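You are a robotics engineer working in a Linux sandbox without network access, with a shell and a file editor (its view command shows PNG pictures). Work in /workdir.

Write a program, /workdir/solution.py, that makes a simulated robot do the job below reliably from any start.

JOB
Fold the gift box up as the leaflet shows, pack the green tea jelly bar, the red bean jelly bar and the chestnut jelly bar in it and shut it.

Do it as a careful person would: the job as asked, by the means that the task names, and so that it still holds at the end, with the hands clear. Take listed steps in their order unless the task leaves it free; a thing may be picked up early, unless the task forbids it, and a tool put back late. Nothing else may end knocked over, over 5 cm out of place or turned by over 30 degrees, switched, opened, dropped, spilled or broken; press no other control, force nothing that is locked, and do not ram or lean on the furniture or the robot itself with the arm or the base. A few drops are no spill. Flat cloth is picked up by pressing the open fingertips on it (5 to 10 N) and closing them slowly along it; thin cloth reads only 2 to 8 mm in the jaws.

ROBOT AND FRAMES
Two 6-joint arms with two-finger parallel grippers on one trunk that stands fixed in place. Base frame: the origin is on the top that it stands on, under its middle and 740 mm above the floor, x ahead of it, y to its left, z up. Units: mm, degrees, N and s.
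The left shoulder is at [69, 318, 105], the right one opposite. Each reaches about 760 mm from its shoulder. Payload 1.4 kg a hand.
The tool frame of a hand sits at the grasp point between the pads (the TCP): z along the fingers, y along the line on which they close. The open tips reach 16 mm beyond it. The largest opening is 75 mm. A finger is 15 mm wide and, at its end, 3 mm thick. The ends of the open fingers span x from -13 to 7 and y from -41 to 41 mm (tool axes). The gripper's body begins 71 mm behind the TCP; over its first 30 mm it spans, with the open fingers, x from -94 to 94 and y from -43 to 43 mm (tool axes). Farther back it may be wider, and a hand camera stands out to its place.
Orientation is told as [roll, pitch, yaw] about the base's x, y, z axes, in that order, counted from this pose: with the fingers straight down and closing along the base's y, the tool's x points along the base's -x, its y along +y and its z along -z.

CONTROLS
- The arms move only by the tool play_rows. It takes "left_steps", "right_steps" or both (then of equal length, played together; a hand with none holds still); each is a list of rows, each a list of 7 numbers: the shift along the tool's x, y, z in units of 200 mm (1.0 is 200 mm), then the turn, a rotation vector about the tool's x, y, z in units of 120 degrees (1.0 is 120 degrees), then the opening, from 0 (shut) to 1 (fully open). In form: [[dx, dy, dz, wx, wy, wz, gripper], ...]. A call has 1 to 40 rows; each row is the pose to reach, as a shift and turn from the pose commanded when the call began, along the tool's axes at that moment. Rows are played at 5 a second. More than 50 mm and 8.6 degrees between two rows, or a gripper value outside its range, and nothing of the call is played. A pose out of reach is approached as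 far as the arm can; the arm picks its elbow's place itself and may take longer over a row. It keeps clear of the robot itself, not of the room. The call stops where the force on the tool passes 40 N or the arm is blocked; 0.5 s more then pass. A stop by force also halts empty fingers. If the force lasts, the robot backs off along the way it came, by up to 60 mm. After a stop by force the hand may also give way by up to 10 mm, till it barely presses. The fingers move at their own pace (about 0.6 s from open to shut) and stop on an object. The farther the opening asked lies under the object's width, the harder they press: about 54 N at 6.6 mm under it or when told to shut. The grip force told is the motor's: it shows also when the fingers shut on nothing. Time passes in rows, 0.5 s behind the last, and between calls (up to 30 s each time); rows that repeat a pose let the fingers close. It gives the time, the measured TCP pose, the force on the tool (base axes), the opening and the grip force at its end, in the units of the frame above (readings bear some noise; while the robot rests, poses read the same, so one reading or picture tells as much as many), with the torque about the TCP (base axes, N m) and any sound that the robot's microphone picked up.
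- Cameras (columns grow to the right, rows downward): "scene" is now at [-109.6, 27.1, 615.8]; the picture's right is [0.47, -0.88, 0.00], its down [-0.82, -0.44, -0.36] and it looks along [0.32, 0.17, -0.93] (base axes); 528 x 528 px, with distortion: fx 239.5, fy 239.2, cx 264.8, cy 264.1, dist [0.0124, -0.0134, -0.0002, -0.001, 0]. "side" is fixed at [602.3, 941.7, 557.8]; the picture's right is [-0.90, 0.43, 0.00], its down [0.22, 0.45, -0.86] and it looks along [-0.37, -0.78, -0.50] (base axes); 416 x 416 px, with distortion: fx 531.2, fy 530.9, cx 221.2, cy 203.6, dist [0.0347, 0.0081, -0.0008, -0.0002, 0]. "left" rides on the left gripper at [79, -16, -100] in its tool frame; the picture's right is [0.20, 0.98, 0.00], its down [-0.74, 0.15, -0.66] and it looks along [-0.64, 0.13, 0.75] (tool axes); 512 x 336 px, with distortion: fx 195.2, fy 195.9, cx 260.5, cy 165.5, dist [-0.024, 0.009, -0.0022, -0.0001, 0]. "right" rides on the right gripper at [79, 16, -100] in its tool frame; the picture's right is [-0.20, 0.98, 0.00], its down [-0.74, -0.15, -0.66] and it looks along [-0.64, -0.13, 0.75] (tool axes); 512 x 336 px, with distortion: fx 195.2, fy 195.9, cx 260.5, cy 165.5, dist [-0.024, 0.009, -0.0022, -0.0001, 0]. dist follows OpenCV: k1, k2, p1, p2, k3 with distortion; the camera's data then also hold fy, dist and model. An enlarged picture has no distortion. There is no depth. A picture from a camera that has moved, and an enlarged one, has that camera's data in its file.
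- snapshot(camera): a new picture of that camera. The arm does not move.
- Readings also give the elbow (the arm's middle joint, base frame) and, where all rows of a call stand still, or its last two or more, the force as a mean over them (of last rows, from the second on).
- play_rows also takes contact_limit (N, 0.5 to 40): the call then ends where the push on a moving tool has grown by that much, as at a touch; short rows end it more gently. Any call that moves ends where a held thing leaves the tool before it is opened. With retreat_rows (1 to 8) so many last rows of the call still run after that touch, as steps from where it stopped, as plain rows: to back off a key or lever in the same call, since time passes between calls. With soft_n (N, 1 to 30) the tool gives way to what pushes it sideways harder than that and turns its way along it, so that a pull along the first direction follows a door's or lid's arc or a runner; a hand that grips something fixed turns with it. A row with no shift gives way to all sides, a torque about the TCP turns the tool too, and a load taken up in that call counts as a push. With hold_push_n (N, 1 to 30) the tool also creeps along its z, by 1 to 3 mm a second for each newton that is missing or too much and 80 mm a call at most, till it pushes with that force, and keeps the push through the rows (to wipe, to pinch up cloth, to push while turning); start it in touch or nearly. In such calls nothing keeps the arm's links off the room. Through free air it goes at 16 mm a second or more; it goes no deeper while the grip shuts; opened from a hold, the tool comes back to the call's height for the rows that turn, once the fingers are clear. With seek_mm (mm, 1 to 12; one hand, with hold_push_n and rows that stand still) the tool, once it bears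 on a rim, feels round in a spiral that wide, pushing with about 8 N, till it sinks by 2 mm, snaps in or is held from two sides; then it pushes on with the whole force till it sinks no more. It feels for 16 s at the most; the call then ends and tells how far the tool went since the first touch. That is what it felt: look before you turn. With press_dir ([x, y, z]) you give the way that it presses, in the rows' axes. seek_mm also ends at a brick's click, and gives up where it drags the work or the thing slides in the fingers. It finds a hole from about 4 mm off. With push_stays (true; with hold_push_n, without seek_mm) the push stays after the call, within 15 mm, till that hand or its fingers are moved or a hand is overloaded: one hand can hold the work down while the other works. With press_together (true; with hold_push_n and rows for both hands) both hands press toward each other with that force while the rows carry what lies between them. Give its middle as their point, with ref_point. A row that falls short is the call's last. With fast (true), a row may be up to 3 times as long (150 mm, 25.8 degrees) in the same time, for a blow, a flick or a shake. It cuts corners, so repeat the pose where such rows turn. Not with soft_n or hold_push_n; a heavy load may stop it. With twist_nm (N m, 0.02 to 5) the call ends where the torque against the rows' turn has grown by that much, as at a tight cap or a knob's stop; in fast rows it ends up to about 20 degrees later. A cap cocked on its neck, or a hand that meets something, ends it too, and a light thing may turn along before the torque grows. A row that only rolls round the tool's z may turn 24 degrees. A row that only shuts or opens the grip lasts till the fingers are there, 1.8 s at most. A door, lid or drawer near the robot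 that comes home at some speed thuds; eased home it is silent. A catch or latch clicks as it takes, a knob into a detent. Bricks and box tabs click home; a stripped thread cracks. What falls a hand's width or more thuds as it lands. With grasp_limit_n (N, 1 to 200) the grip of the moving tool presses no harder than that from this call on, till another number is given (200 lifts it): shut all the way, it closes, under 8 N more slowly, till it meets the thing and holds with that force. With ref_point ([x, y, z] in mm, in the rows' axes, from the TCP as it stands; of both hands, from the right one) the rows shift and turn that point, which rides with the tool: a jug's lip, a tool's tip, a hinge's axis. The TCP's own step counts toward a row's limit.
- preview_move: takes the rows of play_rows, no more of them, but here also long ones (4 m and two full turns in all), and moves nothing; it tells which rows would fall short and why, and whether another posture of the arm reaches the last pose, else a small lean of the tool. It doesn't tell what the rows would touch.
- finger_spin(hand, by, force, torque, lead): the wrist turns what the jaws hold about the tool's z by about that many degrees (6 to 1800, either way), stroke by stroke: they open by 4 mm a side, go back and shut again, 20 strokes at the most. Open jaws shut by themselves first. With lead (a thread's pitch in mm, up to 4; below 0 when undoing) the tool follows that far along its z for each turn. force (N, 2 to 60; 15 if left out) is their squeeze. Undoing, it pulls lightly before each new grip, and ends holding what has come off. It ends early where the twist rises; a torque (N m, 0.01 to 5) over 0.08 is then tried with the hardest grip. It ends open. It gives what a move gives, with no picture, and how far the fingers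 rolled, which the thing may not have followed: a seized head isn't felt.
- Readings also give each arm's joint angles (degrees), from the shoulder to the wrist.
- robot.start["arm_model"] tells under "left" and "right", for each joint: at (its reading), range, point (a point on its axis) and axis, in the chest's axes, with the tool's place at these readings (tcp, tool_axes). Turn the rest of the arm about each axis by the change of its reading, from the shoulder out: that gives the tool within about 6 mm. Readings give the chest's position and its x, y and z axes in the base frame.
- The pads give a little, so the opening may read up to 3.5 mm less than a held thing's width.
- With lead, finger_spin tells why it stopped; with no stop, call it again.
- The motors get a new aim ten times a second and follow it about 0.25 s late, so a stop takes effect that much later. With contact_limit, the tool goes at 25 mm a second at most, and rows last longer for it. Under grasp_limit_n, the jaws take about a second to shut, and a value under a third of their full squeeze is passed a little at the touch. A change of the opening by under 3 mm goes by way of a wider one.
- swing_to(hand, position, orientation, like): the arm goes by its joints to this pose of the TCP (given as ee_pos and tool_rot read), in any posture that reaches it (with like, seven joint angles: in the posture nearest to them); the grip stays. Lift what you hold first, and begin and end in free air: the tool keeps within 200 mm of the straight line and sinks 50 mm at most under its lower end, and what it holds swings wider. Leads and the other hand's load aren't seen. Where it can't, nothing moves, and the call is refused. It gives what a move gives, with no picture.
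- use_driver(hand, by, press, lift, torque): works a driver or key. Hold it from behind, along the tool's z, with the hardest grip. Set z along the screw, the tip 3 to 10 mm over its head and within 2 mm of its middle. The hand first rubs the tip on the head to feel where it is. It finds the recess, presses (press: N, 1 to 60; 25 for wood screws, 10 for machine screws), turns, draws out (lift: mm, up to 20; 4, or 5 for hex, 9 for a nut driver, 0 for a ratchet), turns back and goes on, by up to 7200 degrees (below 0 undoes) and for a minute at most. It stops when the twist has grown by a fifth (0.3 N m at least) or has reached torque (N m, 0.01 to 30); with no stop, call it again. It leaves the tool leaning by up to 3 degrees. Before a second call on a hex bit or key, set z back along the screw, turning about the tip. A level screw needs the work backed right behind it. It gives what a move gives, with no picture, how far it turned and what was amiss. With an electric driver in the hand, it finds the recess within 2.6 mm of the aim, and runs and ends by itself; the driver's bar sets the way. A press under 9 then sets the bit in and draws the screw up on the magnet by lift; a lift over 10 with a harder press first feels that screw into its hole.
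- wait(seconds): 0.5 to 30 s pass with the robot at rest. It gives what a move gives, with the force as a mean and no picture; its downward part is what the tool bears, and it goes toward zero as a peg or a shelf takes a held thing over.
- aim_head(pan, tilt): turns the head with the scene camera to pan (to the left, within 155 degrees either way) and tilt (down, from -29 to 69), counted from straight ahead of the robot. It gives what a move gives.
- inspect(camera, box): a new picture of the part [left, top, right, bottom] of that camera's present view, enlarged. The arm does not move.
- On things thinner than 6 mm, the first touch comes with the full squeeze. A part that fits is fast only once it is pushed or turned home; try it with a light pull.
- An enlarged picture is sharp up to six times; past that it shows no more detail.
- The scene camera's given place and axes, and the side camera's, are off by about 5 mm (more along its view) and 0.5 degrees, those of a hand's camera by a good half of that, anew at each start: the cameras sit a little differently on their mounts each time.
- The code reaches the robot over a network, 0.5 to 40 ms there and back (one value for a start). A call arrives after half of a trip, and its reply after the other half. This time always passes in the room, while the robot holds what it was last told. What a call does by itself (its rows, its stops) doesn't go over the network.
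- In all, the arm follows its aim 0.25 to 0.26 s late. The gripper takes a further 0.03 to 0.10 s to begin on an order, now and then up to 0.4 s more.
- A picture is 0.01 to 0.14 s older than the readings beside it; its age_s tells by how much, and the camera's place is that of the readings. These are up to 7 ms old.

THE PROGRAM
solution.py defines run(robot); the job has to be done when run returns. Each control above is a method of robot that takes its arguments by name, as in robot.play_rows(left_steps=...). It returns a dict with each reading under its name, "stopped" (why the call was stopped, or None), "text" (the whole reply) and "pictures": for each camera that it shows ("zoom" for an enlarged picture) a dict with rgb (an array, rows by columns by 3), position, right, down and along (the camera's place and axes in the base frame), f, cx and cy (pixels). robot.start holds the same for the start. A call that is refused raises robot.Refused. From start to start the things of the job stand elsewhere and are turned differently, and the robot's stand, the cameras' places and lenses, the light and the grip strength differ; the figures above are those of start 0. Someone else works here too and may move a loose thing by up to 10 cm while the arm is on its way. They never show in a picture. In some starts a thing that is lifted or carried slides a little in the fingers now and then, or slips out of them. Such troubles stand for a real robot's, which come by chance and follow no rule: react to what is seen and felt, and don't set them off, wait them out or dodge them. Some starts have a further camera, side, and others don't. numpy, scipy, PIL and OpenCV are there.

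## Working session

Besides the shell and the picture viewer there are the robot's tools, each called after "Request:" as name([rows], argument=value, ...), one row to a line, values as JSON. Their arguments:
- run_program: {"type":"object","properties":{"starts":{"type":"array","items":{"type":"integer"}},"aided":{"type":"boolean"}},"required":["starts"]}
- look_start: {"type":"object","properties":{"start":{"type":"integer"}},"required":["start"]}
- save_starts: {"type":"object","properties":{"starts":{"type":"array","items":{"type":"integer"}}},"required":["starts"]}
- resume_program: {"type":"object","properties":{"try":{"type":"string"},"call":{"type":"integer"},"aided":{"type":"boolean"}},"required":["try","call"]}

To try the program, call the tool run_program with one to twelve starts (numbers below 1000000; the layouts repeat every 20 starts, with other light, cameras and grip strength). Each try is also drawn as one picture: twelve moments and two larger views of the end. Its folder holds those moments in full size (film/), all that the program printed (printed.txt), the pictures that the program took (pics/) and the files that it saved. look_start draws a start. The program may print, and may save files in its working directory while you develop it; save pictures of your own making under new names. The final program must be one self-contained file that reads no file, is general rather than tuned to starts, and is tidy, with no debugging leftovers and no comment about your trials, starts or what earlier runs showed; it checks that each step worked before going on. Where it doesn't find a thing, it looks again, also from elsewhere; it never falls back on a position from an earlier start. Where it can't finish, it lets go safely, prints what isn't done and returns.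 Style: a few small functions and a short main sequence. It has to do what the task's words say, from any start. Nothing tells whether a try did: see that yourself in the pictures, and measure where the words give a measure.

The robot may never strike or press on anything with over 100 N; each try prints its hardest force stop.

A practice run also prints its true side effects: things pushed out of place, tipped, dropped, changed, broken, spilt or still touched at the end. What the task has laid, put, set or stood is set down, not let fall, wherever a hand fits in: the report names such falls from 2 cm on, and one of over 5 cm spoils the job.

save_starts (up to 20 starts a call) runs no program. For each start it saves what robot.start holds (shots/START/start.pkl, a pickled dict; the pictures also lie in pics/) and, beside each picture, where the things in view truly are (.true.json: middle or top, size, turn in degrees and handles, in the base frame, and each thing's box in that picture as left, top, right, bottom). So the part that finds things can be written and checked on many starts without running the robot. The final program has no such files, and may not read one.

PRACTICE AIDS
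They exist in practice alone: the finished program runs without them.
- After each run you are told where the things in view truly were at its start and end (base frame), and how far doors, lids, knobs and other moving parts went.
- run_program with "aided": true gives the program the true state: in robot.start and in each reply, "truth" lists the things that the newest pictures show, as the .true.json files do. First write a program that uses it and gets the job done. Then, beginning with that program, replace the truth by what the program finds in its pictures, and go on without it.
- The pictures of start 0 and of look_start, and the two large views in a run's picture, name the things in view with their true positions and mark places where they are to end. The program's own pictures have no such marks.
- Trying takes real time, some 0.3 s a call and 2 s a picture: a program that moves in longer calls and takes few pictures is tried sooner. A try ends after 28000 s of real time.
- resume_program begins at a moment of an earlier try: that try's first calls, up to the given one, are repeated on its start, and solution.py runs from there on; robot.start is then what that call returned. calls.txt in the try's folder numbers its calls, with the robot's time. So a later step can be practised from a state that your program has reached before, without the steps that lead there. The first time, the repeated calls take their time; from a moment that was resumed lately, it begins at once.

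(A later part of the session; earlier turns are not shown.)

```bash
cd /workdir; cat src/e_bars.py src/f_lid.py src/g_run.py
```

```text
# ---------------------------------------------------------------- the jelly bars

BARS = 'green tea', 'red bean', 'chestnut'


def wrapper_tones(view, name):
    """For each pixel of a hand's picture: how much it has that bar's colour, any bar's (0 to 1), and how white it is.

    The grey gripper at the picture's foot gives the white balance.
    """
    rgb = cv2.GaussianBlur(view.rgb.astype(np.float32), (0, 0), 0.6)
    height, width, _ = rgb.shape
    grey = rgb[-height // 8:-height // 30, width // 3:-width // 3].mean(axis=(0, 1))
    red, green, blue = cv2.split(np.log(rgb * (grey.mean() / grey) + 10))
    colours = np.clip(np.array([np.minimum(green - red, green - blue) - (rgb[..., 0] > 230),
                                np.minimum(red - 2 * green + blue - 0.08, red - green - 0.05),
                                np.minimum(green - blue - np.abs(red - green) - 0.16, red - green + 0.08)]) / 0.12, 0, 1)
    return cv2.merge([colours[BARS.index(name)], colours.max(axis=0), np.minimum(green, blue)])


def bar_scores(colour, any_colour, white):
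    """For each point of a view from above, how well a bar along the rows fits there.

    A bar is a white label between two coloured ends or, if it has tumbled, a plain block of the colour.
    """
    def mean(image, x, y, *size):
        return np.roll(cv2.blur(image, size), (-y, -x), (0, 1))

    edges = [mean(white, 24 * x, 9 * y, *size) - mean(white, 28 * x, 13 * y, *size)
             for x, y, size in ((1, 0, (3, 17)), (-1, 0, (3, 17)), (0, 1, (43, 3)), (0, -1, (43, 3)))]
    label = (sum(edges) - np.max(edges, axis=0)) / 3 * np.maximum(1 - 2 * mean(any_colour, 0, 0, 49, 17), 0)
    ends = np.minimum(mean(colour, 33, 0, 9, 25), mean(colour, -33, 0, 9, 25))
    ground = np.max([mean(colour, side * x, side * y, *size) for side in (1, -1)
                     for x, y, size in ((60, 0, (9, 61)), (0, 38, (121, 9)))], axis=0)
    return np.maximum(label * np.minimum(2 * ends, 1), mean(colour, 0, 0, 79, 21) - 2 * ground - 0.45)


def find_bar(view, name, near, reach):
    """The bar's place within reach of a point, or None."""
    half = reach + 65
    xs, ys = np.meshgrid(*[np.arange(-half, half + 1.0)] * 2)
    pixels = view.pixels(np.dstack([near[0] + xs, near[1] + ys, 0 * xs + 21]))
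    tones = sample(wrapper_tones(view, name), pixels)
    tones[~view.inside(pixels), 0] = 0.3
    matches = []
    for yaw in range(0, 180, 3):
        turned = cv2.warpAffine(tones, cv2.getRotationMatrix2D((half, half), yaw, 1), xs.shape, borderMode=cv2.BORDER_REPLICATE)
        _, score, _, spot = cv2.minMaxLoc(bar_scores(*cv2.split(turned))[65:-65, 65:-65])
        matches.append((score, *Frame(*near[:2], yaw).at(LEFT, *np.subtract(spot, reach), 0)[:2], yaw))
    score, *place = max(matches)
    return Frame(*place) if score > 0.42 else None


def clear_of_lid(bench, ways):
    corners = vec((0, 0, 0), (-94, 43, -90), (-94, -43, -90), (104, 35, -116), (104, -35, -116))
    x, y, _ = ((np.vstack([way.point + corners @ way.axes.T for way in ways]) - bench.box.origin) @ bench.box.axes).T
    return ((x < 45) | (np.abs(y) > 145)).all()


def sight_bar(bench, name, near, reach):
    return find_bar(hand_view(bench.arms[LEFT], *bench.hand_picture(LEFT)), name, near, reach)


def search_bar(bench, name, places):
    """Look for the bar about each of the places, from one side after another."""
    for near in places:
        for camera, ahead in product((180, 90, -90, -20), (0, 65, -65)):
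            way = Frame(*near[:2], camera).way(LEFT, (-ahead, 0, 115), camera=0, width=70)
            if bench.arms[LEFT].room(way) > 4 and clear_of_lid(bench, ways := bench.swing(LEFT, way)):
                with suppress(Trouble):
                    bench.go(LEFT, *ways, rest=2)
                    if bar := sight_bar(bench, name, near, 200):
                        return bar
        bench.aside(LEFT)
    raise Trouble('the bar is not to be seen')


def bar_grip(bench, bar):
    """The waypoint, lean and shift along the bar that leave the arm room, its wrist leaning to the camera's side."""
    def worth(choice):
        way, lean, shift = choice
        ways = way, way.moved((0, 0, 70))
        return min(*map(bench.arms[LEFT].room, ways), 12) + lean / 6 - shift / 3 + 50 * clear_of_lid(bench, ways)

    return max(((Frame(bar.x, bar.y, bar.yaw + flip).way(LEFT, (shift, 0, 9), (-lean, 0), 180, 56), lean, shift)
                for flip in (0, 180) for lean in (27, 18, 9, 0, -9) for shift in (0, 12)), key=worth)


def check_grip(bench):
    if not 13 < bench.width(LEFT) < 35:
        raise Trouble('the bar is not in the fingers')


def pick_bar(bench, name, bar):
    """Look at the bar once more from just above it and take it gently; returns the grip's lean and shift."""
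    for _ in range(3):
        bench.go(LEFT, *bench.swing(LEFT, bar_grip(bench, bar)[0].moved((0, 0, 70))), rest=2)
        former, bar = bar, sight_bar(bench, name, bar.origin, 130) or bar
        if np.linalg.norm(bar.origin - former.origin) < 15:
            break
    way, lean, shift = bar_grip(bench, bar)
    if abs(bar.y - bench.box.y) < 95:
        way = way.opened(43)
    bench.go(LEFT, way.moved((0, 0, 50)), way, step=15, rest=1)
    bench.go(LEFT, way.opened(0), step=75, rest=7, grasp_limit_n=5)
    check_grip(bench)
    bench.carrying = True
    bench.go(LEFT, way.opened(0).moved((0, 0, 42)), step=20)
    return lean, shift


def set_down(bench, way, height):
    """Lower the bar straight from that height to a waypoint and let it go."""
    bench.go(LEFT, way.moved((0, 0, height)), step=25, rest=1)
    bench.go(LEFT, way, step=10, rest=1)
    check_grip(bench)
    bench.carrying = False
    bench.go(LEFT, way.opened(38), step=75, rest=3, grasp_limit_n=200)
    bench.go(LEFT, way.opened(38).moved((0, 0, 25)), way.opened(38).drawn(85))


def lay_bar(bench, name, bar):
    """Carry the bar round the lid and lay it in the box, clear of the tuck's place at the front wall.

    The wrist has to lean away from the lid, so a bar that was gripped otherwise is taken anew beside the box.
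    """
    lean, shift = pick_bar(bench, name, bar)
    if bar.y > 270:
        bench.go(LEFT, *bench.swing(LEFT, Frame(bench.box.x, 0, 0).way(LEFT, (5, 270, 50), (-5, 0), 180)), step=30)
    if bar.y > bench.box.y + 130:
        if lean < 18 or shift:
            y, z = (bench.tray.y, 10) if tray_in_the_way(bench) else (bench.box.y + 200, 6)
            beside = Frame(bench.box.x, y, 0)
            set_down(bench, beside.way(LEFT, (shift, 0, z), (-lean, 0), 180), 44)
            pick_bar(bench, name, beside)
        bench.go(LEFT, *bench.swing(LEFT, bench.way(LEFT, -10, 170, 50, lean=(-24, 0), camera=180)), step=30)
    way = bench.way(LEFT, 8, free_places(bench.packed.values())[0], 8, lean=(-31, 0), camera=180)
    bench.go(LEFT, bench.ways[LEFT].moved((0, 0, 30)), way.moved(bench.box.along(LEFT, -14, 0, 72)), step=30)
    set_down(bench, way, 62)


def free_places(spans):
    """Places across the box for more bars, beside the spans that bars take up."""
    places, spans = [], list(spans)
    for y in (*range(-45, 61, 3), *range(-48, -61, -3)):
        if all(y < low - 26 or y > high + 26 for low, high in spans):
            places.append(y)
            spans.append((y - 14, y + 14))
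    return places


def make_room(bench):
    """Slide the box away from a bar that lies against it."""
    set_box(bench, Frame(work_place(bench, 'wings').x, bench.box.y - 55, 0))
    bench.look()


def pack(bench, name):
    """Bring the bar into the box, and see that it lies clear of the tuck and the wings and leaves room for the rest."""
    places = [bench.tray.origin, bench.box.origin, bench.box.at(LEFT, 0, 200, 0)]
    for _ in range(6):
        bar = search_bar(bench, name, places)
        corners = vec(*[bar.at(LEFT, x, y, 0) for x in (-41, 41) for y in (-15, 15)])
        xs, ys, _ = ((corners - bench.box.origin) @ bench.box.axes).T
        packed = {**bench.packed, name: (ys.min(), ys.max())}
        if -47 < xs.min() and xs.max() < 63 and np.abs(ys).max() < 85 and len(free_places(packed.values())) + len(packed) > 2:
            bench.packed = packed
            return
        try:
            if 95 < ys.mean() < 150:
                make_room(bench)
            lay_bar(bench, name, bar)
        except Trouble as trouble:
            print(f'The {name} bar is looked for again: {trouble}')
            open_hand(bench, LEFT)
        places = [bench.ways[LEFT].point, bar.origin, bench.box.origin, bench.tray.origin]
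    raise Trouble('the bar is not in the box')


# ---------------------------------------------------------------- the lid

def on_lid(tilt, along, ahead):
    """X and z of a point so far along the lid and ahead of it, the lid tilted forward from upright."""
    c, s = cos_sin(tilt)
    return 57 - along * s - ahead * c, 52.5 + along * c - ahead * s


def lid_tilt(bench):
    return bench.angles['back'] + bench.angles['lid'] - 90


def wing_way(bench, hand, angle):
    """One finger sweeps the wing round; the jaws open so that the other gets behind the lid, then pinch."""
    (c, s), at = cos_sin(angle), ramp(angle, (-20, 20, 55, 85, 120, 150, 180))
    gap, push, reach = at(8, 7, 6, 5, 3, 1, 1), at(0, 2.5, 3, 3.3, 3.3, 2, 0), at(28, 28, 26, 24, 25, 25, 23)
    x, z = on_lid(lid_tilt(bench) + at(0, 9, 6, 1, -4, -3, 0), at(41, 41, 46, 51, 51, 51, 51), reach * s - gap * c)
    return bench.way(hand, x, 88 + reach * c + gap * s, z, lean=(at(8, 5, 0, -3, -3, -2, 0), at(55, 55, 62, 70, 70, 70, 70)),
                     camera=at(180, 170, 130, 92, 90, 90, 90), width=at(0, 0, 0, 44, 44, 28, 0),
                     force=(-push * c, -push * s, 0), pad=-1)


def fold_wing(bench, hand):
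    hold(bench, OTHER[hand], work_place(bench, 'wings', hand))
    behind = wing_way(bench, hand, -20)
    bench.go(hand, *[behind.moved(bench.box.along(hand, *shift)) for shift in ((25, 80, 20), (25, 40, 10), (20, 0, 0))])
    bench.go(hand, *[wing_way(bench, hand, a) for a in (-20, 0, 20, 40, 55, 70, 85)], step=14)
    bench.go(hand, *[wing_way(bench, hand, a) for a in (100, 120, 135, 150)], step=14)
    bench.go(hand, wing_way(bench, hand, 165), wing_way(bench, hand, 180), step=10, rest=5)
    back = [wing_way(bench, hand, a).moved() for a in (150, 120, 85)]
    bench.go(hand, *back, back[-1].drawn(70), step=20)
    let_go(bench, OTHER[hand])


def lid_pose(bench, hand, tilt, along, ahead, y, pitch, lean, **more):
    x, z = on_lid(tilt, along, ahead)
    return bench.way(hand, x, y, z, lean=(0, lean), pitch=pitch, **more)


def fold_tuck(bench, hand):
    """Grip the tuck by its edge and bend it forward, leaning the lid back so that the wrist can follow."""
    def grip(tilt, angle, width=0):
        c, s = cos_sin(angle)
        return lid_pose(bench, hand, tilt, 109.5 + 28 * c, 28 * s, 15, tilt + angle, 38, width=width)

    hold(bench, OTHER[hand], work_place(bench, 'lid'))
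    way = grip(lid_tilt(bench), 4, 56)
    bench.go(hand, way.drawn(70).moved(bench.box.along(hand, 0, 70, -25)), way.drawn(40), way)
    bench.go(hand, way.opened(0), rest=2)
    bench.go(hand, *[grip(*a) for a in ((-8, 30), (-18, 60), (-30, 90), (-42, 118), (-52, 137))], step=15, rest=10)
    bench.go(hand, *[grip(*a) for a in ((-40, 112), (-30, 90), (-21, 73))], step=20)
    bench.go(hand, grip(-21, 73, 34), rest=1)
    bench.go(hand, grip(-21, 73, 34).drawn(50))
    let_go(bench, OTHER[hand])


def nest_way(bench, hand, tilt, angle, width=34, push=3.5, rise=5):
    """The near finger on the tuck, bent by the angle, and the far finger on the lid."""
    (c, s), at = cos_sin(angle), ramp(tilt, (-25, 5, 15, 75))
    pitch = at(-8, -9.5, -10, 36)
    along, ahead = vec(110.5 + 30 * c + 1.5 * s, 30 * s - 1.5 * c) + rise * vec(*cos_sin(pitch - tilt))
    x, z = -push * vec(*cos_sin(tilt + angle)) - push / 3.5 * at(0, 0, 1.3, 2.2) * vec(*cos_sin(tilt))
    return lid_pose(bench, hand, tilt, along, ahead, 5, pitch, 45, width=width, pad=-1, force=(x, 0, z))


def behind_way(bench, hand, x, y, z, force=(0, 0, 0)):
    return bench.way(hand, x, y, z, lean=(6, 56), camera=182, force=force)


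def back_box(bench, hand):
    """Plant the fingers on the table behind the box, so that it cannot slide away."""
    bench.go(hand, *[behind_way(bench, hand, *place) for place in ((92, 155, 50), (88, 30, 18), (68, 25, 12))])
    bench.go(hand, behind_way(bench, hand, 67, 25, 4), behind_way(bench, hand, 67, 25, 2, (0, 0, -10)), step=10, rest=1)


def nest_upright_lid(bench, hand):
    """Come down astride the tuck's crease and close in on it; then the other hand goes from the front wall to the back."""
    holder, tilts = OTHER[hand], np.linspace(lid_tilt(bench), 8, 4)
    hold(bench, holder, work_place(bench, 'lid'))
    above = nest_way(bench, hand, tilts[0], 73, 58, 0, 27)
    bench.go(hand, above.moved(bench.box.along(hand, -30, 30, 15)), above)
    bench.go(hand, *[nest_way(bench, hand, *values)
                     for values in zip(tilts, (73, 84, 98, 110), (53, 48, 42, 34), (0.5, 2, 3.5, 3.5))], step=12, rest=3)
    let_go(bench, holder)
    bench.go(holder, bench.way(holder, 10, 200, 90, lean=(0, 35), camera=150))
    bench.angles.update(lid=8, tuck=120)
    with suppress(Trouble):
        bench.look()
    back_box(bench, holder)


def nest_leaning_lid(bench, hand):
    """On a lid that is half down, push the tuck under toward the hinge, which does not lower the lid further."""
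    tilt = lid_tilt(bench)
    ways = [lid_pose(bench, hand, tilt, along, ahead, 5, tilt / 2 - 8, 45, width=width, pad=-1)
            for along, ahead, width in ((138, 36, 70), (121, 33, 70), (103, 29, 54))]
    back_box(bench, OTHER[hand])
    bench.go(hand, ways[0].drawn(50))
    bench.go(hand, *ways, nest_way(bench, hand, tilt - 8, 114), step=10, rest=3)


def shut_lid(bench, hand):
    """Lower the lid with its tuck held bent, while the other hand backs the box, and press it home."""
    def on_top(tilt, width, pitch, push):
        return lid_pose(bench, hand, tilt, 76, -5, 5, pitch, 40, width=width, pad=1, force=(0, 0, -push))

    holder, tilt = OTHER[hand], lid_tilt(bench)
    if tilt < 72:
        (nest_upright_lid if tilt < 10 else nest_leaning_lid)(bench, hand)
        bench.go(hand, *[nest_way(bench, hand, a, 114) for a in (15, 28, 40, 50, 58, 66, 75) if a > tilt], step=12, rest=1)
        way = bench.ways[hand]
        bench.ways[hand] = replace(way, point=way.point + SIDE[hand] * way.width * way.axes[:, 1], pad=SIDE[hand])
        bench.go(hand, on_top(76, 42, 15, 2), on_top(79, 62, 6, 2), step=10)
    else:
        back_box(bench, holder)
        bench.go(hand, on_top(tilt, 70, 4, 0).drawn(60), on_top(tilt, 70, 4, 0).drawn(10))
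    bench.go(hand, on_top(85, 70, 4, 2), on_top(91, 70, 4, 4), step=10, rest=2)
    bench.call('wait', seconds=6)
    bench.angles['tuck'] = 80
    away = [behind_way(bench, holder, *place) for place in ((68, 25, 6), (88, 30, 18), (92, 155, 50))]
    bench.move({hand: [bench.ways[hand].drawn(60)], holder: away}, step=20)


def square_up(bench):
    """Press the shut box between the hands till its back wall stands upright."""
    def press(*stages, **options):
        bench.move({LEFT: [bench.way(LEFT, -59 - gap, 0, z, lean=(-18, 35), force=(push, 0, 0)) for gap, z, push in stages],
                    RIGHT: [behind_way(bench, RIGHT, 65 + gap, 0, z + 4, (-push, 0, 0)) for gap, z, push in stages]}, **options)

    press((22, 85, 0), rest=1)
    press((14, 36, 0), step=20)
    press((0, 36, 0), (0, 36, 4.5), step=6, rest=10)
    press((0, 36, 0), (14, 36, 0), (20, 85, 0), step=15)


# ---------------------------------------------------------------- the job

def prepare(bench):
    """Find the things and calibrate both arms on the card, which has to lie still meanwhile."""
    find_card(bench)
    find_tray(bench, FAR_OUT, (290, 20, 105))
    bench.tray_home = bench.tray
    for hand in HANDS:
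        calibrate(bench, hand)
    before = bench.box
    bench.look()
    if np.linalg.norm(bench.box.origin - before.origin) + abs(wrap(bench.box.yaw - before.yaw)) > 4:
        raise Trouble('the card has been moved')


def survey(bench, expected):
    """Look at the box with all three cameras or, failing that, with the head alone and the hands far out."""
    try:
        bench.aside(*HANDS)
        bench.look(expected, HANDS)
    except Trouble:
        clear_view(bench)
        bench.look(expected)


def see_to(bench, task, step, arguments, expected, slack=17):
    """Do a step, then look whether its creases have come to the expected angles; if not, do it again."""
    for _ in range(3):
        troubles = []
        try:
            step(bench, *arguments)
        except Trouble as trouble:
            troubles.append(str(trouble))
            for hand in HANDS:
                open_hand(bench, hand)
        survey(bench, expected)
        troubles += [f'the {name} stands at {bench.angles[name]:.0f} degrees'
                     for name, angle in expected.items() if abs(bench.angles[name] - angle) > slack]
        if not troubles:
            return
        print(f'Trying to {task}:', '; '.join(troubles))
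    raise Trouble('it has failed three times')


def square(hand, *names):
    return {f'{hand} {name}': 90 for name in names}


STEPS = [
    ('find the card and the tray', prepare, (), {}),
    ('push the tray out of the way', move_tray, (-100,), {}),
    ('fold the front wall', fold_front_wall, (), {'front': 88}),
    ('turn the card round', turn_round, (), {}),
    ('fold the back wall', fold_back_wall, (), {'back': 86}),
    *[(f'fold the {hand} ears', fold_ears, (hand,), square(hand, 'front ear', 'back ear')) for hand in (LEFT, RIGHT)],
    *[(f'lock the {hand} side', fold_side_wall, (hand,), square(hand, 'side', 'rim', 'lining')) for hand in (RIGHT, LEFT)],
    ('fetch the tray', fetch_tray, (), {}),
    *[(f'pack the {name} bar', pack, (name,), {}) for name in BARS],
    ('put the tray back', move_tray, (), {}),
    *[(f'fold the {hand} wing', fold_wing, (hand,), square(hand, 'wing')) for hand in (RIGHT, LEFT)],
    ('fold the tuck', fold_tuck, (LEFT,), {'tuck': 73, 'lid': -16}),
    ('shut the lid', shut_lid, (LEFT,), {'lid': 95}, 9),
    ('square the box up', square_up, (), {'lid': 91}, 7),
]


def run(robot):
    bench = Bench(robot)
    for index, step in enumerate(STEPS):
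        try:
            see_to(bench, *step)
        except Trouble as trouble:
            for hand in HANDS:
                open_hand(bench, hand)
            print(f'Giving up ({trouble}). Not done:', ', '.join(task for task, *_ in STEPS[index:]))
            return
    print('The box is folded, packed and shut.')
```

```bash
cd /workdir; cat src/b_card.py; cat dev.py
```

```text
# ---------------------------------------------------------------- the card and how it is seen

def card_panels():
    """For each panel of the flat card: its parent, a point on its crease, the crease's axis, its outline."""
    def both(half):
        return half + [(x, -y) for x, y in reversed(half)]

    panels = {
        'floor': (None, (0, 0), (0, 0), both([(56, 95.5), (-56, 95.5)])),
        'front': ('floor', (-56, 0), (0, 1), both([(-56, 93), (-107.5, 93), (-107.5, 10.5), (-100, 7.5), (-97, 1)])),
        'back': ('floor', (56, 0), (0, -1), both([(56, 93), (107.5, 93)])),
        'lid': ('back', (107.5, 0), (0, -1), both([(107.5, 88), (216, 88)])),
        'tuck': ('lid', (216, 0), (0, -1), both([(216, 83), (241, 83), (252, 80), (260, 72), (263, 61)])),
    }
    ear = [(58, 93), (58, 141), (62, 144.5), (90.5, 144.5), (104, 120), (106, 93)]
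    wing = [(109.5, 88), (110.5, 94), (114, 101), (121, 109), (131, 117), (143, 124.5), (155, 131), (196, 131), (212, 88)]
    for hand, side in SIDE.items():
        for name, parent, outline in (
                ('front ear', 'front', [(-x, y) for x, y in ear]), ('back ear', 'back', ear), ('wing', 'lid', wing),
                ('side', 'floor', [(56.5, 95.5), (56.5, 147), (-56.5, 147), (-56.5, 95.5)]),
                ('rim', f'{hand} side', [(54, 147), (53.7, 152), (-53.7, 152), (-54, 147)]),
                ('lining', f'{hand} rim', [(53.7, 152), (51, 202), (-51, 202), (-53.7, 152)])):
            outline = [(x, side * y) for x, y in outline]
            panels[f'{hand} {name}'] = parent, (0, outline[0][1]), (side, 0), outline
    return panels


def card_tables():
    """A map of the flat card (two pixels to the mm) and points along its panels' outlines."""
    chart, samples = np.full((1200, 1200), 255, np.uint8), []
    for index, (*_, outline) in enumerate(PANELS.values()):
        corners = np.array(outline, float)
        cv2.fillPoly(chart, [np.int32(corners * 2 + 600)], index)
        for a, b in zip(corners, np.roll(corners, -1, axis=0)):
            count = int(np.linalg.norm(b - a) / 4)
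            samples += [(index, *a + (b - a) * (k + 0.5) / count, 1, *unit(b - a), 0) for k in range(count)]
    samples = np.array(samples)
    return chart, samples[:, 0].astype(int), samples[:, 1:4], samples[:, 4:]


PANELS = card_panels()
CHART, EDGE_PANEL, EDGE_POINT, EDGE_DIRECTION = card_tables()


def fold(angles):
    """Turn and shift of every panel of the card folded by these angles."""
    placed = {None: (np.eye(3), np.zeros(3))}
    creases = turn([vec(*axis, 0) * angles.get(name, 0) for name, (_, _, axis, _) in PANELS.items()])
    for (name, (parent, point, _, _)), crease in zip(PANELS.items(), creases):
        (axes, shift), point = placed[parent], vec(*point, 1)
        placed[name] = axes @ crease, shift + axes @ (point - crease @ point)
    return [np.array([placed[name][k] for name in PANELS]) for k in (0, 1)]


def first_panel(eye, points, turns, shifts):
    """The first panel on the line of sight through each point, or -1."""
    eyes = np.einsum('kji,kj->ki', turns, eye - shifts)[:, None]
    rays = np.einsum('kji,nj->kni', turns, points - eye)
    depth = (1 - eyes[..., 2]) / (rays[..., 2] + 1e-9)
    spot = np.clip((eyes + depth[..., None] * rays) * 2 + 600.5, 0, 1199).astype(int)
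    hit = (CHART[spot[..., 1], spot[..., 0]] == np.arange(len(turns))[:, None]) & (depth > 0)
    return np.where(hit.any(axis=0), np.where(hit, depth, np.inf).argmin(axis=0), -1)


def edges_in_sight(eye, angles):
    """The edges that show from the eye: panel, flat point, flat point just outside, whether it is an outline."""
    turns, shifts = fold(angles)
    axes = turns[EDGE_PANEL]
    points = np.einsum('nij,nj->ni', axes, EDGE_POINT) + shifts[EDGE_PANEL]
    across = unit(np.cross(points - eye, np.einsum('nij,nj->ni', axes, EDGE_DIRECTION)))
    one, two = (first_panel(eye, points + gap * across, turns, shifts) for gap in (2.5, -2.5))
    beyond = np.where(one == EDGE_PANEL, two, one)
    across = np.einsum('nji,nj->ni', axes, across * np.where(one == EDGE_PANEL, -1, 1)[:, None])
    facing = turns[:, :, 2] * np.sign(((eye - shifts) * turns[:, :, 2]).sum(axis=1))[:, None]
    bent = (facing[EDGE_PANEL] * facing[beyond]).sum(axis=1) < 0.8
    steep = (unit(eye - points)[:, 2] > 0.38) | (points[:, 2] > 5)
    seen = ((one == EDGE_PANEL) != (two == EDGE_PANEL)) & ((beyond < 0) | bent) & steep
    flat = EDGE_POINT + np.sign(across) * vec(0, 0, 1) * (beyond < 0)[:, None]
    return EDGE_PANEL[seen], flat[seen], (flat + across)[seen], beyond[seen] < 0


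class View:
    """A picture with its camera; tone holds how card-like (not wood-like) and how bright each pixel is."""

    def __init__(self, picture, shading=1, grain=1):
        self.picture, self.rgb = picture, picture['rgb']
        self.eye = np.array(picture['position'], float)
        self.axes = Rotation.from_matrix(np.array([picture[k] for k in ('right', 'down', 'along')]).T).as_matrix()
        red, green, blue = cv2.split(np.log(self.rgb.astype(np.float32) + 12))
        pale, bright = (green + blue) / 2 - red, (red + green + blue) / 3
        dark = cv2.erode(cv2.GaussianBlur(bright, (0, 0), 1), np.ones((3, 3))) < np.percentile(bright, 85) - 0.9
        pale[dark] = np.percentile(pale[~dark], 90)
        self.tone = cv2.merge([pale, shading * bright])
        self.crisp, self.soft, self.hazy = (cv2.GaussianBlur(self.tone, (0, 0), blur) for blur in (0.7, 1.8 * grain, 2.5 * grain))
        self.grain = grain
        colour = cv2.GaussianBlur(cv2.merge([(green - red) * 40 + 28, (green - blue) * 40 + 10, bright * 10 - 22]), (0, 0), 1)
        self.colour = np.clip(colour, 0, 39).astype(int)

    def correct(self, change, pivot, shift):
        self.eye, self.axes = pivot + change @ (self.eye - pivot) + shift, change @ self.axes
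        return self

    def pixels(self, points):
        local = (points - self.eye) @ self.axes
        x, y = (local[..., k] / np.maximum(local[..., 2], 0.45 * np.linalg.norm(local, axis=-1)) for k in (0, 1))
        k1, k2, p1, p2, k3 = self.picture.get('dist', [0] * 5)
        r = x * x + y * y
        scale = 1 + r * (k1 + r * (k2 + r * k3))
        x, y = x * scale + 2 * p1 * x * y + p2 * (r + 2 * x * x), y * scale + 2 * p2 * x * y + p1 * (r + 2 * y * y)
        f = self.picture['f']
        return np.stack([f * x + self.picture['cx'], self.picture.get('fy', f) * y + self.picture['cy']], axis=-1)

    def inside(self, pixels):
        return ((pixels > 4) & (pixels < vec(*self.rgb.shape[1::-1]) - 5)).all(axis=-1)


def sample(image, pixels):
    return cv2.remap(image, pixels.astype(np.float32), None, cv2.INTER_LINEAR, borderMode=cv2.BORDER_REPLICATE)


def edge_strength(change, outline):
    """How much a change of tone across an edge, from inside to outside, looks like the card's (0 to 1)."""
    power = (np.maximum(-change[..., 0], 0) * outline / 0.06) ** 2 + (change[..., 1] / 0.3) ** 2
    return power / (1 + power)


class CardFit:
    """The card's model laid on a view.

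    Its state is a turn about the pivot, a shift, and the angles of the loose creases.
    """

    def __init__(self, view, frame, angles, pivot, spread, loose=None):
        self.view, self.frame, self.pivot, self.given, self.loose = view, frame, pivot, angles, loose or {}
        self.spread = vec(*spread, *self.loose.values())
        self.state = np.zeros(len(self.spread))
        self.information, self.quality = None, 0

    def angles(self, state):
        return {**self.given, **{name: self.given[name] + change for name, change in zip(self.loose, state[6:])}}

    def to_world(self, points, states):
        points = points @ self.frame.axes.T + self.frame.origin - self.pivot
        return points @ np.swapaxes(turn(states[..., :3]), -1, -2) + self.pivot + states[..., None, 3:6]

    def edges(self, state):
        eye = self.pivot + (self.view.eye - self.pivot - state[3:6]) @ turn(state[:3])
        return edges_in_sight((eye - self.frame.origin) @ self.frame.axes, self.angles(state))

    def project(self, panels, flat, state, poses=None):
        turns, shifts = fold(self.angles(state))
        points = np.einsum('nij,nj->ni', turns[panels], flat) + shifts[panels]
        return self.view.pixels(self.to_world(points, state if poses is None else poses))

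    def scores(self, tone, gap, state, poses, every=1):
        """The summed edge strength with the card in each of these poses."""
        panels, flat, outer, outline = (part[::every] for part in self.edges(state))
        normal = gap * self.view.grain * unit(self.project(panels, outer, state) - self.project(panels, flat, state))
        pixels = self.project(panels, flat, state, poses)
        strength = edge_strength(sample(tone, pixels + normal) - sample(tone, pixels - normal), outline)
        return ((strength - 0.2 - 0.2 * outline) * self.view.inside(pixels)).sum(axis=-1)

    def covered(self):
        """Which pixels the card covers."""
        outlines = [vec(*outline) for *_, outline in PANELS.values()]
        panels, flat = np.repeat(range(len(outlines)), [len(outline) for outline in outlines]), np.vstack(outlines)
        corners = np.int32(self.project(panels, np.c_[flat, np.ones(len(flat))], self.state) * 8)
        mask = np.zeros(self.view.rgb.shape[:2], np.uint8)
        for panel in range(len(outlines)):
            cv2.fillPoly(mask, [corners[panels == panel]], 1, shift=3)
        return mask

    def learn_colours(self):
        """Tell each pixel by its colour how much it is like the card as it lies now (1) or like its surroundings (-1)."""
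        mask, cells = self.covered(), tuple(np.moveaxis(self.view.colour, -1, 0))
        counts = []
        for part in (mask, cv2.dilate(mask, np.ones((81, 81))) - mask):
            count = np.zeros((40, 40, 40))
            np.add.at(count, cells, part / max(part.sum(), 1))
            counts.append(gaussian_filter(count, 0.7))
        self.likeness = np.float32((counts[0] - counts[1]) / (counts[0] + counts[1] + 1e-5))[cells]

    def cover_score(self):
        return 0.02 / self.view.grain ** 2 * np.sum(self.likeness * self.covered())

    def full_score(self):
        return self.cover_score() + self.scores(self.view.soft, 3, self.state, self.state[None, :6])[0]

    def match_edges(self, reach):
        """For each edge point: how far off the strongest edge within reach is, how strong, and how the state moves it."""
        panels, flat, outer, outline = self.edges(self.state)
        pixels = self.project(panels, flat, self.state)
        normal = unit(self.project(panels, outer, self.state) - pixels)
        steps = np.arange(-reach - 2, reach + 2.1, 0.25)
        profile = sample(self.view.crisp, pixels[:, None] + steps[:, None] * normal[:, None])
        strength = edge_strength(14 * gaussian_filter1d(profile, 3, axis=1, order=1)[:, 8:-8], outline[:, None])
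        peak, inside = strength.argmax(axis=1), self.view.inside(pixels)
        found = strength.max(axis=1) * inside * (peak > 0) * (peak < strength.shape[1] - 1)
        self.quality = ((found > 0.15) & (np.abs(steps[8 + peak]) < 1.5)).sum() / max(inside.sum(), 60)
        slopes = [((self.project(panels, flat, self.state + nudge / 100) - pixels) * normal).sum(axis=1) * 100
                  for nudge in np.eye(len(self.state))]
        return steps[8 + peak], found, np.transpose(slopes)

    def found_frame(self):
        origin, ahead = self.to_world(vec((0, 0, 0), (1, 0, 0)), self.state)
        return Frame(*origin[:2], np.degrees(np.arctan2(*(ahead - origin)[1::-1])))


def search_pose(fits, count):
    """Find the pose that the fits share roughly, among random ones and then among ever nearer neighbours of the best."""
    random, spread = np.random.default_rng(0), fits[0].spread[:6]
    poses = fits[0].state[:6] + random.normal(size=(count, 6)) * spread * 0.8
    for shrink in 0.3 * 0.65 ** np.arange(7):
        scores = np.concatenate([sum(fit.scores(fit.view.hazy, 3.5, fit.state, part, 2) for fit in fits)
                                 for part in np.array_split(poses, len(poses) // 2000 + 1)])
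        best = poses[np.argsort(-scores)[:20]]
        scatter = np.minimum(spread, vec(8, 8, 8, 25, 25, 25)) * shrink
        poses = np.vstack([best, best[random.integers(20, size=300)] + random.normal(size=(300, 6)) * scatter])
    for fit in fits:
        fit.state[:6] = best[0]
    return fits[0]


def scan(fits, index, values, score):
    """Give one number of the state the value that scores best in all views together."""
    def worth(value):
        for fit in fits:
            fit.state[index] = value
        return sum(map(score, fits)) - (value / fits[0].spread[index]) ** 2 / 2

    worth(max(values, key=worth))


def possible_changes(fit, name):
    low, high = -50 if name == 'lid' else -20, 94 if name.endswith(('front', 'back', 'side')) else 112
    return [0, *(change for change in np.arange(low, high, 3) - fit.given[name] if abs(change) < 2.5 * fit.loose[name])]


def refine(fits):
    """Pull the model's edges onto the strongest edges near them. The fits share the angles, but not the pose."""
    size = len(fits[0].state) + 6 * len(fits) - 6
    places = [np.r_[6 * k:6 * k + 6, 6 * len(fits):size] for k in range(len(fits))]
    for reach in (6, 5, 4, 3, 3, 2.5, 2.5):
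        matches, step = [fit.match_edges(reach) for fit in fits], np.zeros(size)
        for _ in range(3):
            information, pull = np.zeros((size, size)), np.zeros(size)
            for fit, place, (gaps, found, slopes) in zip(fits, places, matches):
                weighted = slopes.T * found / (1 + (5 * (gaps - slopes @ step[place]) / reach) ** 2)
                fit.information = weighted @ slopes + np.diag(fit.spread ** -2)
                information[np.ix_(place, place)] += fit.information
                pull[place] += weighted @ gaps - fit.state / fit.spread ** 2
            step = np.linalg.solve(information, pull)
        for fit, place in zip(fits, places):
            fit.state += step[place]
    return fits[0]


def fit_card(views, box, angles, worked, doubt, count):
    """Lay the card on the head's view and on any from the hands: as one at first, then each may be a little off."""
    loose = {'front': 3, 'back': 8, 'lid': 8, **dict.fromkeys(worked, 45)}
    fits = [CardFit(view, box, angles, box.origin, (0.01, 0.01, *doubt, 0.01), loose) for view in views]
    head = search_pose(fits, count)
    for _ in range(3 if len(views) > 1 else 0):
        for fit in fits:
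            fit.learn_colours()
        for index, reach in enumerate((3, 14, 14), 2):
            scan(fits, index, head.state[index] + np.linspace(-reach, reach, 15), CardFit.cover_score)
        for index, name in enumerate(loose, 6):
            scan(fits, index, possible_changes(head, name), CardFit.cover_score)
    box, angles = head.found_frame(), head.angles(head.state)
    fits = [search_pose([CardFit(view, box, angles, box.origin, (lean, lean, 1, 3, 3, 4 * lean), loose)], 300)
            for view, lean in zip(views, (0.01, 0.6, 0.6))]
    refine(fits)
    for fit in fits:
        fit.learn_colours()
    for name in worked:
        scan(fits, 6 + list(loose).index(name), possible_changes(fits[0], name), CardFit.full_score)
    refine(fits)
    return fits
"""dev wrapper: logs truth against vision, saves states and looks; resumes by clock"""
import sys,glob,pickle,os,time,traceback,shutil
import numpy as np
import sol
from sol import *
np.set_printoptions(precision=1,suppress=True,linewidth=200)
def name(n):
    n=n.replace('gift box ','')
    for a,b in (('outer wall','side'),('wall top','rim'),('inner wall','lining'),('lid wing','wing'),('tuck flap','tuck'),(' wall','')): n=n.replace(a,b)
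    return n
def sh(n): return n.replace('left ','L').replace('right ','R').replace('front ear','fe').replace('back ear','be').replace('lining','lin')
class Dev(Bench):
    n=0; gauge=None; cheat=False; known=None; step=''; verbose=(); shots=(); cams={}
    def call(s,control,**kw):
        r=super().call(control,**kw); s.n+=1
        if r['stopped']: s.stops=getattr(s,'stops',0)+1; print(f'  !#{s.n}',r['stopped'][:90])
        for l in r['text'].splitlines():
            if 'heard' in l or 'out of reach' in l: print(f' !#{s.n}',l[:230],end='')
        if s.known is None: s.known={}
        s.fresh={name(t['name']):t for t in r.get('truth',[])} or getattr(s,'fresh',{}); s.known.update(s.fresh)
        return r
    def tbox(s):
        t=s.known.get('gift box')
        if not t: return None
        f=Frame(*t['centre'][:2],s.box.yaw+(t['yaw']+90-s.box.yaw+90)%180-90)
        if s.gauge is None: s.gauge=(s.box.x-f.x,s.box.y-f.y,0); print(' gauge',np.array(s.gauge[:2]),'edge',s.edge,end='')
        return Frame(f.x+s.gauge[0],f.y+s.gauge[1],f.yaw)
    def tang(s): return {n:t['now'] for n,t in s.known.items() if 'now' in t}
    def zoom(s,*a):
        s.last=super().zoom(*a); return s.last
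    def go(s,hand,*ways,**o):
        super().go(hand,*ways,**o); f=sys._getframe(1).f_code.co_name
        if f in s.verbose:
            for c in s.shots:
                if c=='zoom': Bench.zoom(s,s.box.at(LEFT,10,0,50),170)
                elif c=='side': s.peek()
                else: s.call('snapshot',camera=hand if c=='own' else OTHER[hand] if c=='other' else c)
            s.rep(f'{f[:14]}:{sys._getframe(1).f_lineno}',hand)
    def peek(s,half=130,at=(0,0,30),cam='side',hand=LEFT):
        c=s.cams.get(cam)
        if c is None: c=s.call('snapshot',camera=cam)['pictures'][cam]
        s.cams={**s.cams,cam:c}; v=View(c); P=s.box.at(hand,*at); k=half*c['f']/((P-v.eye)@v.axes[:,2]); u=np.clip(v.pixels(P),k,vec(*v.rgb.shape[1::-1])-k)
        s.call('inspect',camera=cam,box=[int(x) for x in (*u-k,*u+k)])
    def hand_picture(s,h):
        p,pose=super().hand_picture(h); s.hp={**getattr(s,'hp',{}),h:(s.arms[h],p,None,pose)}; s.hf={**getattr(s,'hf',{}),**s.fresh}; return p,pose
    def look(s,expected=(),hands=()):
        prior=s.box,dict(s.angles); err=None; s.hp={}; s.hf={}
        try: super().look(expected,hands)
        except Trouble as e: err=e
        hands,fresh=s.hp,s.hf; s.hp={}; s.hf={}
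        s.fresh={**fresh,**s.fresh}
        t=s.tbox(); A=s.tang()
        pickle.dump(dict(hands=hands,picture=s.last.picture,levelling=s.levelling,prior=prior,expected=expected,box=t,angles=A,fresh=list(s.fresh),step=s.step,tilt=s.known.get('gift box',{}).get('tilt')),open(f'look{s.n:03d}.pkl','wb'))
        ns=[n for n in PANELS if n in (expected or ()) or (n in('front','back','lid') and s.angles['back']>20)]
        print(f' #{s.n} look{"FAILED" if err else ""} ({s.box.x:.0f},{s.box.y:.0f},{s.box.yaw:.0f})',f'err({s.box.x-t.x:.0f},{s.box.y-t.y:.0f},{s.box.yaw-t.yaw:.0f})'.replace('-0','0') if t else '',*[f"{sh(n)}={s.angles.get(n,0):.0f}"+(f"/{A[n]:.0f}" if n in s.fresh else '') for n in ns])
        if err and not s.cheat: raise err
        if s.cheat and t: s.box=t; s.angles.update({n:a for n,a in A.items() if n in s.fresh})
    def rep(s,tag,*hands):
        t=s.tbox() if s.gauge else None; f=t or s.box; T=s.known.get('gift box',{})
        def tip(h):
            w=s.where(h); p=w.point+w.axes[:,1]*s.ways[h].pad*s.width(h)/2
            return f"{h[0]}{(f.axes.T@(p-f.origin)*(1,SIDE[h],1)).round()} F{(f.axes.T@s.reading[h+'_force']*(1,SIDE[h],1)).round()}"+(f' w{s.width(h):.0f}' if s.width(h)>1 else '')
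        print(f" #{s.n} {tag}",*map(tip,hands),f"box({t.x:.0f},{t.y:.0f},{t.yaw:.0f}|{T['tilt']})" if t else '',*[f"{sh(n)}={t['now']:.0f}" for n,t in sorted(s.fresh.items()) if abs(t.get('now',0))>2.5 and not(n[:4] in('left','righ') and 86<t['now']<(96 if 'wing' in n else 93))])
    def save(s,index):
        state={k:v for k,v in s.__dict__.items() if k not in('robot','last')}
        pickle.dump((index,state),open(f"st_{s.reading['clock']:.1f}.pkl",'wb'))
_fe=sol.fit_errors
def fe(arm,card,sights):
    n=_fe(arm,card,sights); print(' cal',arm.offsets[3:],n,end=''); pickle.dump((arm,card,sights),open(f'cal{int(arm.joint_points[0,1]>0)}.pkl','wb')); return n
sol.fit_errors=fe
_fb=sol.find_bar; B=[None]
def fb(view,name,near,reach):
    b=B[0]; T={n[:-10]:Frame(t['centre'][0]+b.gauge[0],t['centre'][1]+b.gauge[1],t['yaw']) for n,t in b.known.items() if 'jelly' in n}
    pickle.dump(dict(picture=view.picture,eye=view.eye,axes=view.axes,bars=T,name=name,near=near,reach=reach,box=b.box),open(f'bar{b.n:03d}.pkl','wb'))
    f=_fb(view,name,near,reach); t=T.get(name)
    print(f' #{b.n}',(f'({f.x:.0f},{f.y:.0f})'+(f'err({f.x-t.x:.0f},{f.y-t.y:.0f},{(f.yaw-t.yaw+90)%180-90:.0f})' if t else '')).replace('-0','0') if f else 'none',end='')
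    return f
sol.find_bar=fb
def run(robot,stop=99,cheat=False,steps=None,source='*',first=None,verbose=(),shots=()):
    steps=steps or sol.STEPS; index=0; shutil.copy('/workdir/sol.py','sol_used.py')
    if robot.start['clock']>0.5:
        c=robot.start['clock']; fs=[f for f in sorted(glob.glob(f'/workdir/runs/{source}/st_*.pkl')) if abs(float(f.split('st_')[-1][:-4])-c)<.6]
        index,state=pickle.load(open(fs[-1],'rb')); b=Dev.__new__(Dev)
        if isinstance(state['box'],tuple):
            state.update({k:Frame(*state[k]) for k in ('box','tray','tray_home') if state[k] is not None}); state['ways']={h:Way(**w) for h,w in state['ways'].items()}
            for h,a in state['arms'].items(): state['arms'][h]=Arm.__new__(Arm); state['arms'][h].__dict__.update(a)
        b.__dict__.update(state); b.robot=robot; print('from',fs[-1],len(fs))
        if first is not None: index=first
    else: b=Dev(robot)
    b.cheat=cheat; B[0]=b; b.verbose=verbose; b.shots=shots
    for i in range(index,min(stop,len(steps))):
        st=steps[i]; b.step=(st if callable(st) else st[1]).__name__; b.save(i); print(f"== {i} {b.step} (call {b.n}, {b.reading['clock']:.0f} s)",end='')
        try: st(b) if callable(st) else sol.see_to(b,*st)
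        except (Trouble,robot.Refused) as e:
            print('TROUBLE',e,[f'{f.name}:{f.lineno}' for f in traceback.extract_tb(e.__traceback__)[1:5]]); b.rep('at',*HANDS); return
    b.save(i+1); print(f"== end (call {b.n}, {b.reading['clock']:.0f} s) clicks {b.clicks}")
```

```bash
cd /workdir; ls runs | tail -25; for s in 71 72 75 79; do echo "--- $s"; cat runs/085_start$s/printed.txt | cut -c1-260; done; diff <(cat tmp/src_084/e_bars.py) src/e_bars.py
```

```text
079_start48
080_start48
081_start48
082_start48
083_start48
084_start60
084_start61
084_start62
084_start63
084_start64
084_start65
084_start66
084_start67
084_start68
084_start69
085_start70
085_start71
085_start72
085_start73
085_start74
085_start75
085_start76
085_start77
085_start78
085_start79
--- 71

0@2 (197,122,-161) -1 -0 -1 (198,122,-161) -1 -0 -1
1@48 (197,122,-161) -1 -1 -0
2@52 (270,66,-161) -1 -0 -0 (268,65,-160) 89 -1 1 =89
3@77 (238,2,-68) 88 -1 1 (236,0,-0) 87 -0 0 (236,0,-0) 87 0 -0
4@98 (236,-1,-0) 87 89 2 =89
5@111 (267,2,-0) 87 76 -0 =90 =88
6@130 (266,1,0) 88 79 -1 =87 =87
7@148 !#161 stopped in row 2 (right hand): the held thing left the tool; the comma
 (265,2,-0) 90 89 1 =89 =90 =90
8@174 !#184 stopped in row 2 (left hand): the held thing left the tool; the comman
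 (266,-1,-0) 90 89 1 =90 =90 =90
9@197 (266,-1,-0) 91 89 1
10@201 (266,-1,-0) 90 89 1
11@230 (266,-4,0) 91 89 1
12@259 (266,-4,0) 91 89 1
13@281 (266,-4,0) 90 89 1
14@285 (265,-3,0) 91 90 -1 =95
15@299 (265,-4,0) 91 89 -2 =96
16@313 (256,-39,-0) 91 85 -17 =73 =-17
17@329 (256,-39,0) 90 89 2 (250,-39,-1) 97 86 95 =95
18@349 (247,-39,-1) 93 90 91 =91The box is folded, packed and shut.
--- 72

0@2 (205,60,158) -0 -1 1 (205,60,158) -1 -1 1
1@48 (205,60,158) -1 -1 1
2@52 (275,45,155) -0 -1 1 (285,44,154) -0 -1 1 (282,46,153) 88 -1 1 =88
3@87 (241,2,-68) 87 -0 0 (241,1,-1) 86 0 0 (241,1,-1) 86 0 -1
4@109 (241,1,-1) 86 91 2 =91
5@122 (267,-1,-0) 87 74 3 =86 =88
6@141 (267,-1,0) 87 77 0 =89 =88
7@159 (267,-3,1) 90 89 2 =90 =90 =90
8@184 !#194 stopped in row 2 (left hand): the held thing left the tool; the comman
 !#195 stopped in row 3 (left hand): the held thing left the tool; the comman
 (270,-1,0) 90 89 1 =90 =90 =90
9@208 (270,-1,0) 89 89 1
10@212 (270,-1,0) 89 89 1
11@238 (270,-4,1) 89 88 2
12@258 (270,-4,1) 89 88 2
13@284 (270,-4,1) 89 88 2
14@288 (272,-4,1) 90 89 -0 =95
15@302 (268,0,-1) 90 89 -2 =95
16@317 (261,-40,-0) 89 84 -15 =71 =-15
17@333 (261,-40,-0) 89 89 3 (262,-40,-0) 96 85 97 =97
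18@353 (261,-40,-0) 91 91 91 =91The box is folded, packed and shut.
--- 75

0@2 (198,119,-163) -1 -0 -1 (199,119,-163) -1 0 -2
1@48 (199,119,-163) -1 0 -2
2@52 (283,63,-163) -1 0 -1 (283,64,-162) 89 -0 0 =89
3@77 (249,4,-68) 87 -0 1 (247,1,-1) 87 -0 0 (247,1,-1) 87 -0 -0
4@98 (246,1,-1) 86 91 2 =91
5@111 (278,-0,-0) 87 76 1 =89 =86
6@130 (279,-0,-0) 87 76 0 =89 =88
7@148 (279,2,-0) 91 90 1 =89 =90 =90
8@177 (278,3,-0) 90 90 0 =90 =90 =90
9@199 (278,3,-0) 91 89 1
10@203 (278,3,-0) 90 90 1
11@232 (278,-4,1) 90 89 1
12@252 (278,-12,2) 90 89 1
13@272 (278,-12,2) 90 89 1
14@276 (276,-4,-4) 89 92 7 =1Trying to fold the right wing: the right wing stands at 1 degrees
 (276,-3,-4) 90 92 0 =95
15@305 (276,-4,-5) 90 91 -3 =96
16@319 (270,-36,0) 90 85 -16 =71 =-16
17@335 (271,-36,0) 90 89 2 (272,-35,1) 97 86 95 =95
18@355 (271,-36,1) 90 92 90 =90The box is folded, packed and shut.
--- 79

0@2 (144,-123,-166) -0 -1 1 (144,-123,-166) -1 -1 2
1@48 (144,-124,-166) -1 -1 2
2@63 (218,-57,-167) 0 -0 0 (218,-57,-167) 87 0 -0 =87
3@84 (227,1,-68) 87 0 -0 (187,-0,-1) 86 -0 0 (187,-0,-1) 86 -0 -0
4@105 (186,-1,-1) 85 90 3 =90
5@118 (234,1,-9) 87 75 0 =87 =89
6@137 (239,-0,9) 88 79 -1 =92 =85
7@156 !#169 stopped in row 2 (right hand): the held thing left the tool; the comma
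 (239,0,9) 90 89 1 =91 =52 =52Trying to lock the right side: the right rim stands at 52 degrees; the right lining stands at 52 degrees
 (241,0,8) 90 90 0 =92 =52 =52Trying to lock the right side: the tabs do not click; the right rim stands at 52 degrees; the right lining stands at 52 degrees
 (241,1,9) 90 90 -0 =90 =90 =90Trying to lock the right side: the tabs do not click
Giving up (it has failed three times). Not done: lock the right side, lock the left side, fetch the tray, pack the green tea bar, pack the red bean bar, pack the chestnut bar, put the tray back, fold the right wing, fold the left wing, fold the tuck, shut the 
130c130
<     if bar.y > bench.box.y + 230:
---
>     if bar.y > 270:
134,135c134,136
<             beside = Frame(bench.box.x, min(bench.box.y + 200, 205), 0)
<             set_down(bench, beside.way(LEFT, (shift, 0, 6), (-lean, 0), 180), 44)
---
>             y, z = (bench.tray.y, 10) if tray_in_the_way(bench) else (bench.box.y + 200, 6)
>             beside = Frame(bench.box.x, y, 0)
>             set_down(bench, beside.way(LEFT, (shift, 0, z), (-lean, 0), 180), 44)
137c138
<         bench.go(LEFT, bench.way(LEFT, -10, 170, 50, lean=(-24, 0), camera=180), step=30)
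---
>         bench.go(LEFT, *bench.swing(LEFT, bench.way(LEFT, -10, 170, 50, lean=(-24, 0), camera=180)), step=30)
155,157c156
<     hold(bench, RIGHT, work_place(bench, 76, bench.box.y - 55))
<     let_go(bench, RIGHT)
<     bench.aside(RIGHT)
---
>     set_box(bench, Frame(work_place(bench, 'wings').x, bench.box.y - 55, 0))
163c162
<     places = [bench.tray, bench.box.origin, bench.box.at(LEFT, 0, 200, 0)]
---
>     places = [bench.tray.origin, bench.box.origin, bench.box.at(LEFT, 0, 200, 0)]
174d172
<                 bench.aside(LEFT)
180c178
<         places = [bench.ways[LEFT].point, bar.origin, bench.box.origin, bench.tray]
---
>         places = [bench.ways[LEFT].point, bar.origin, bench.box.origin, bench.tray.origin]
```

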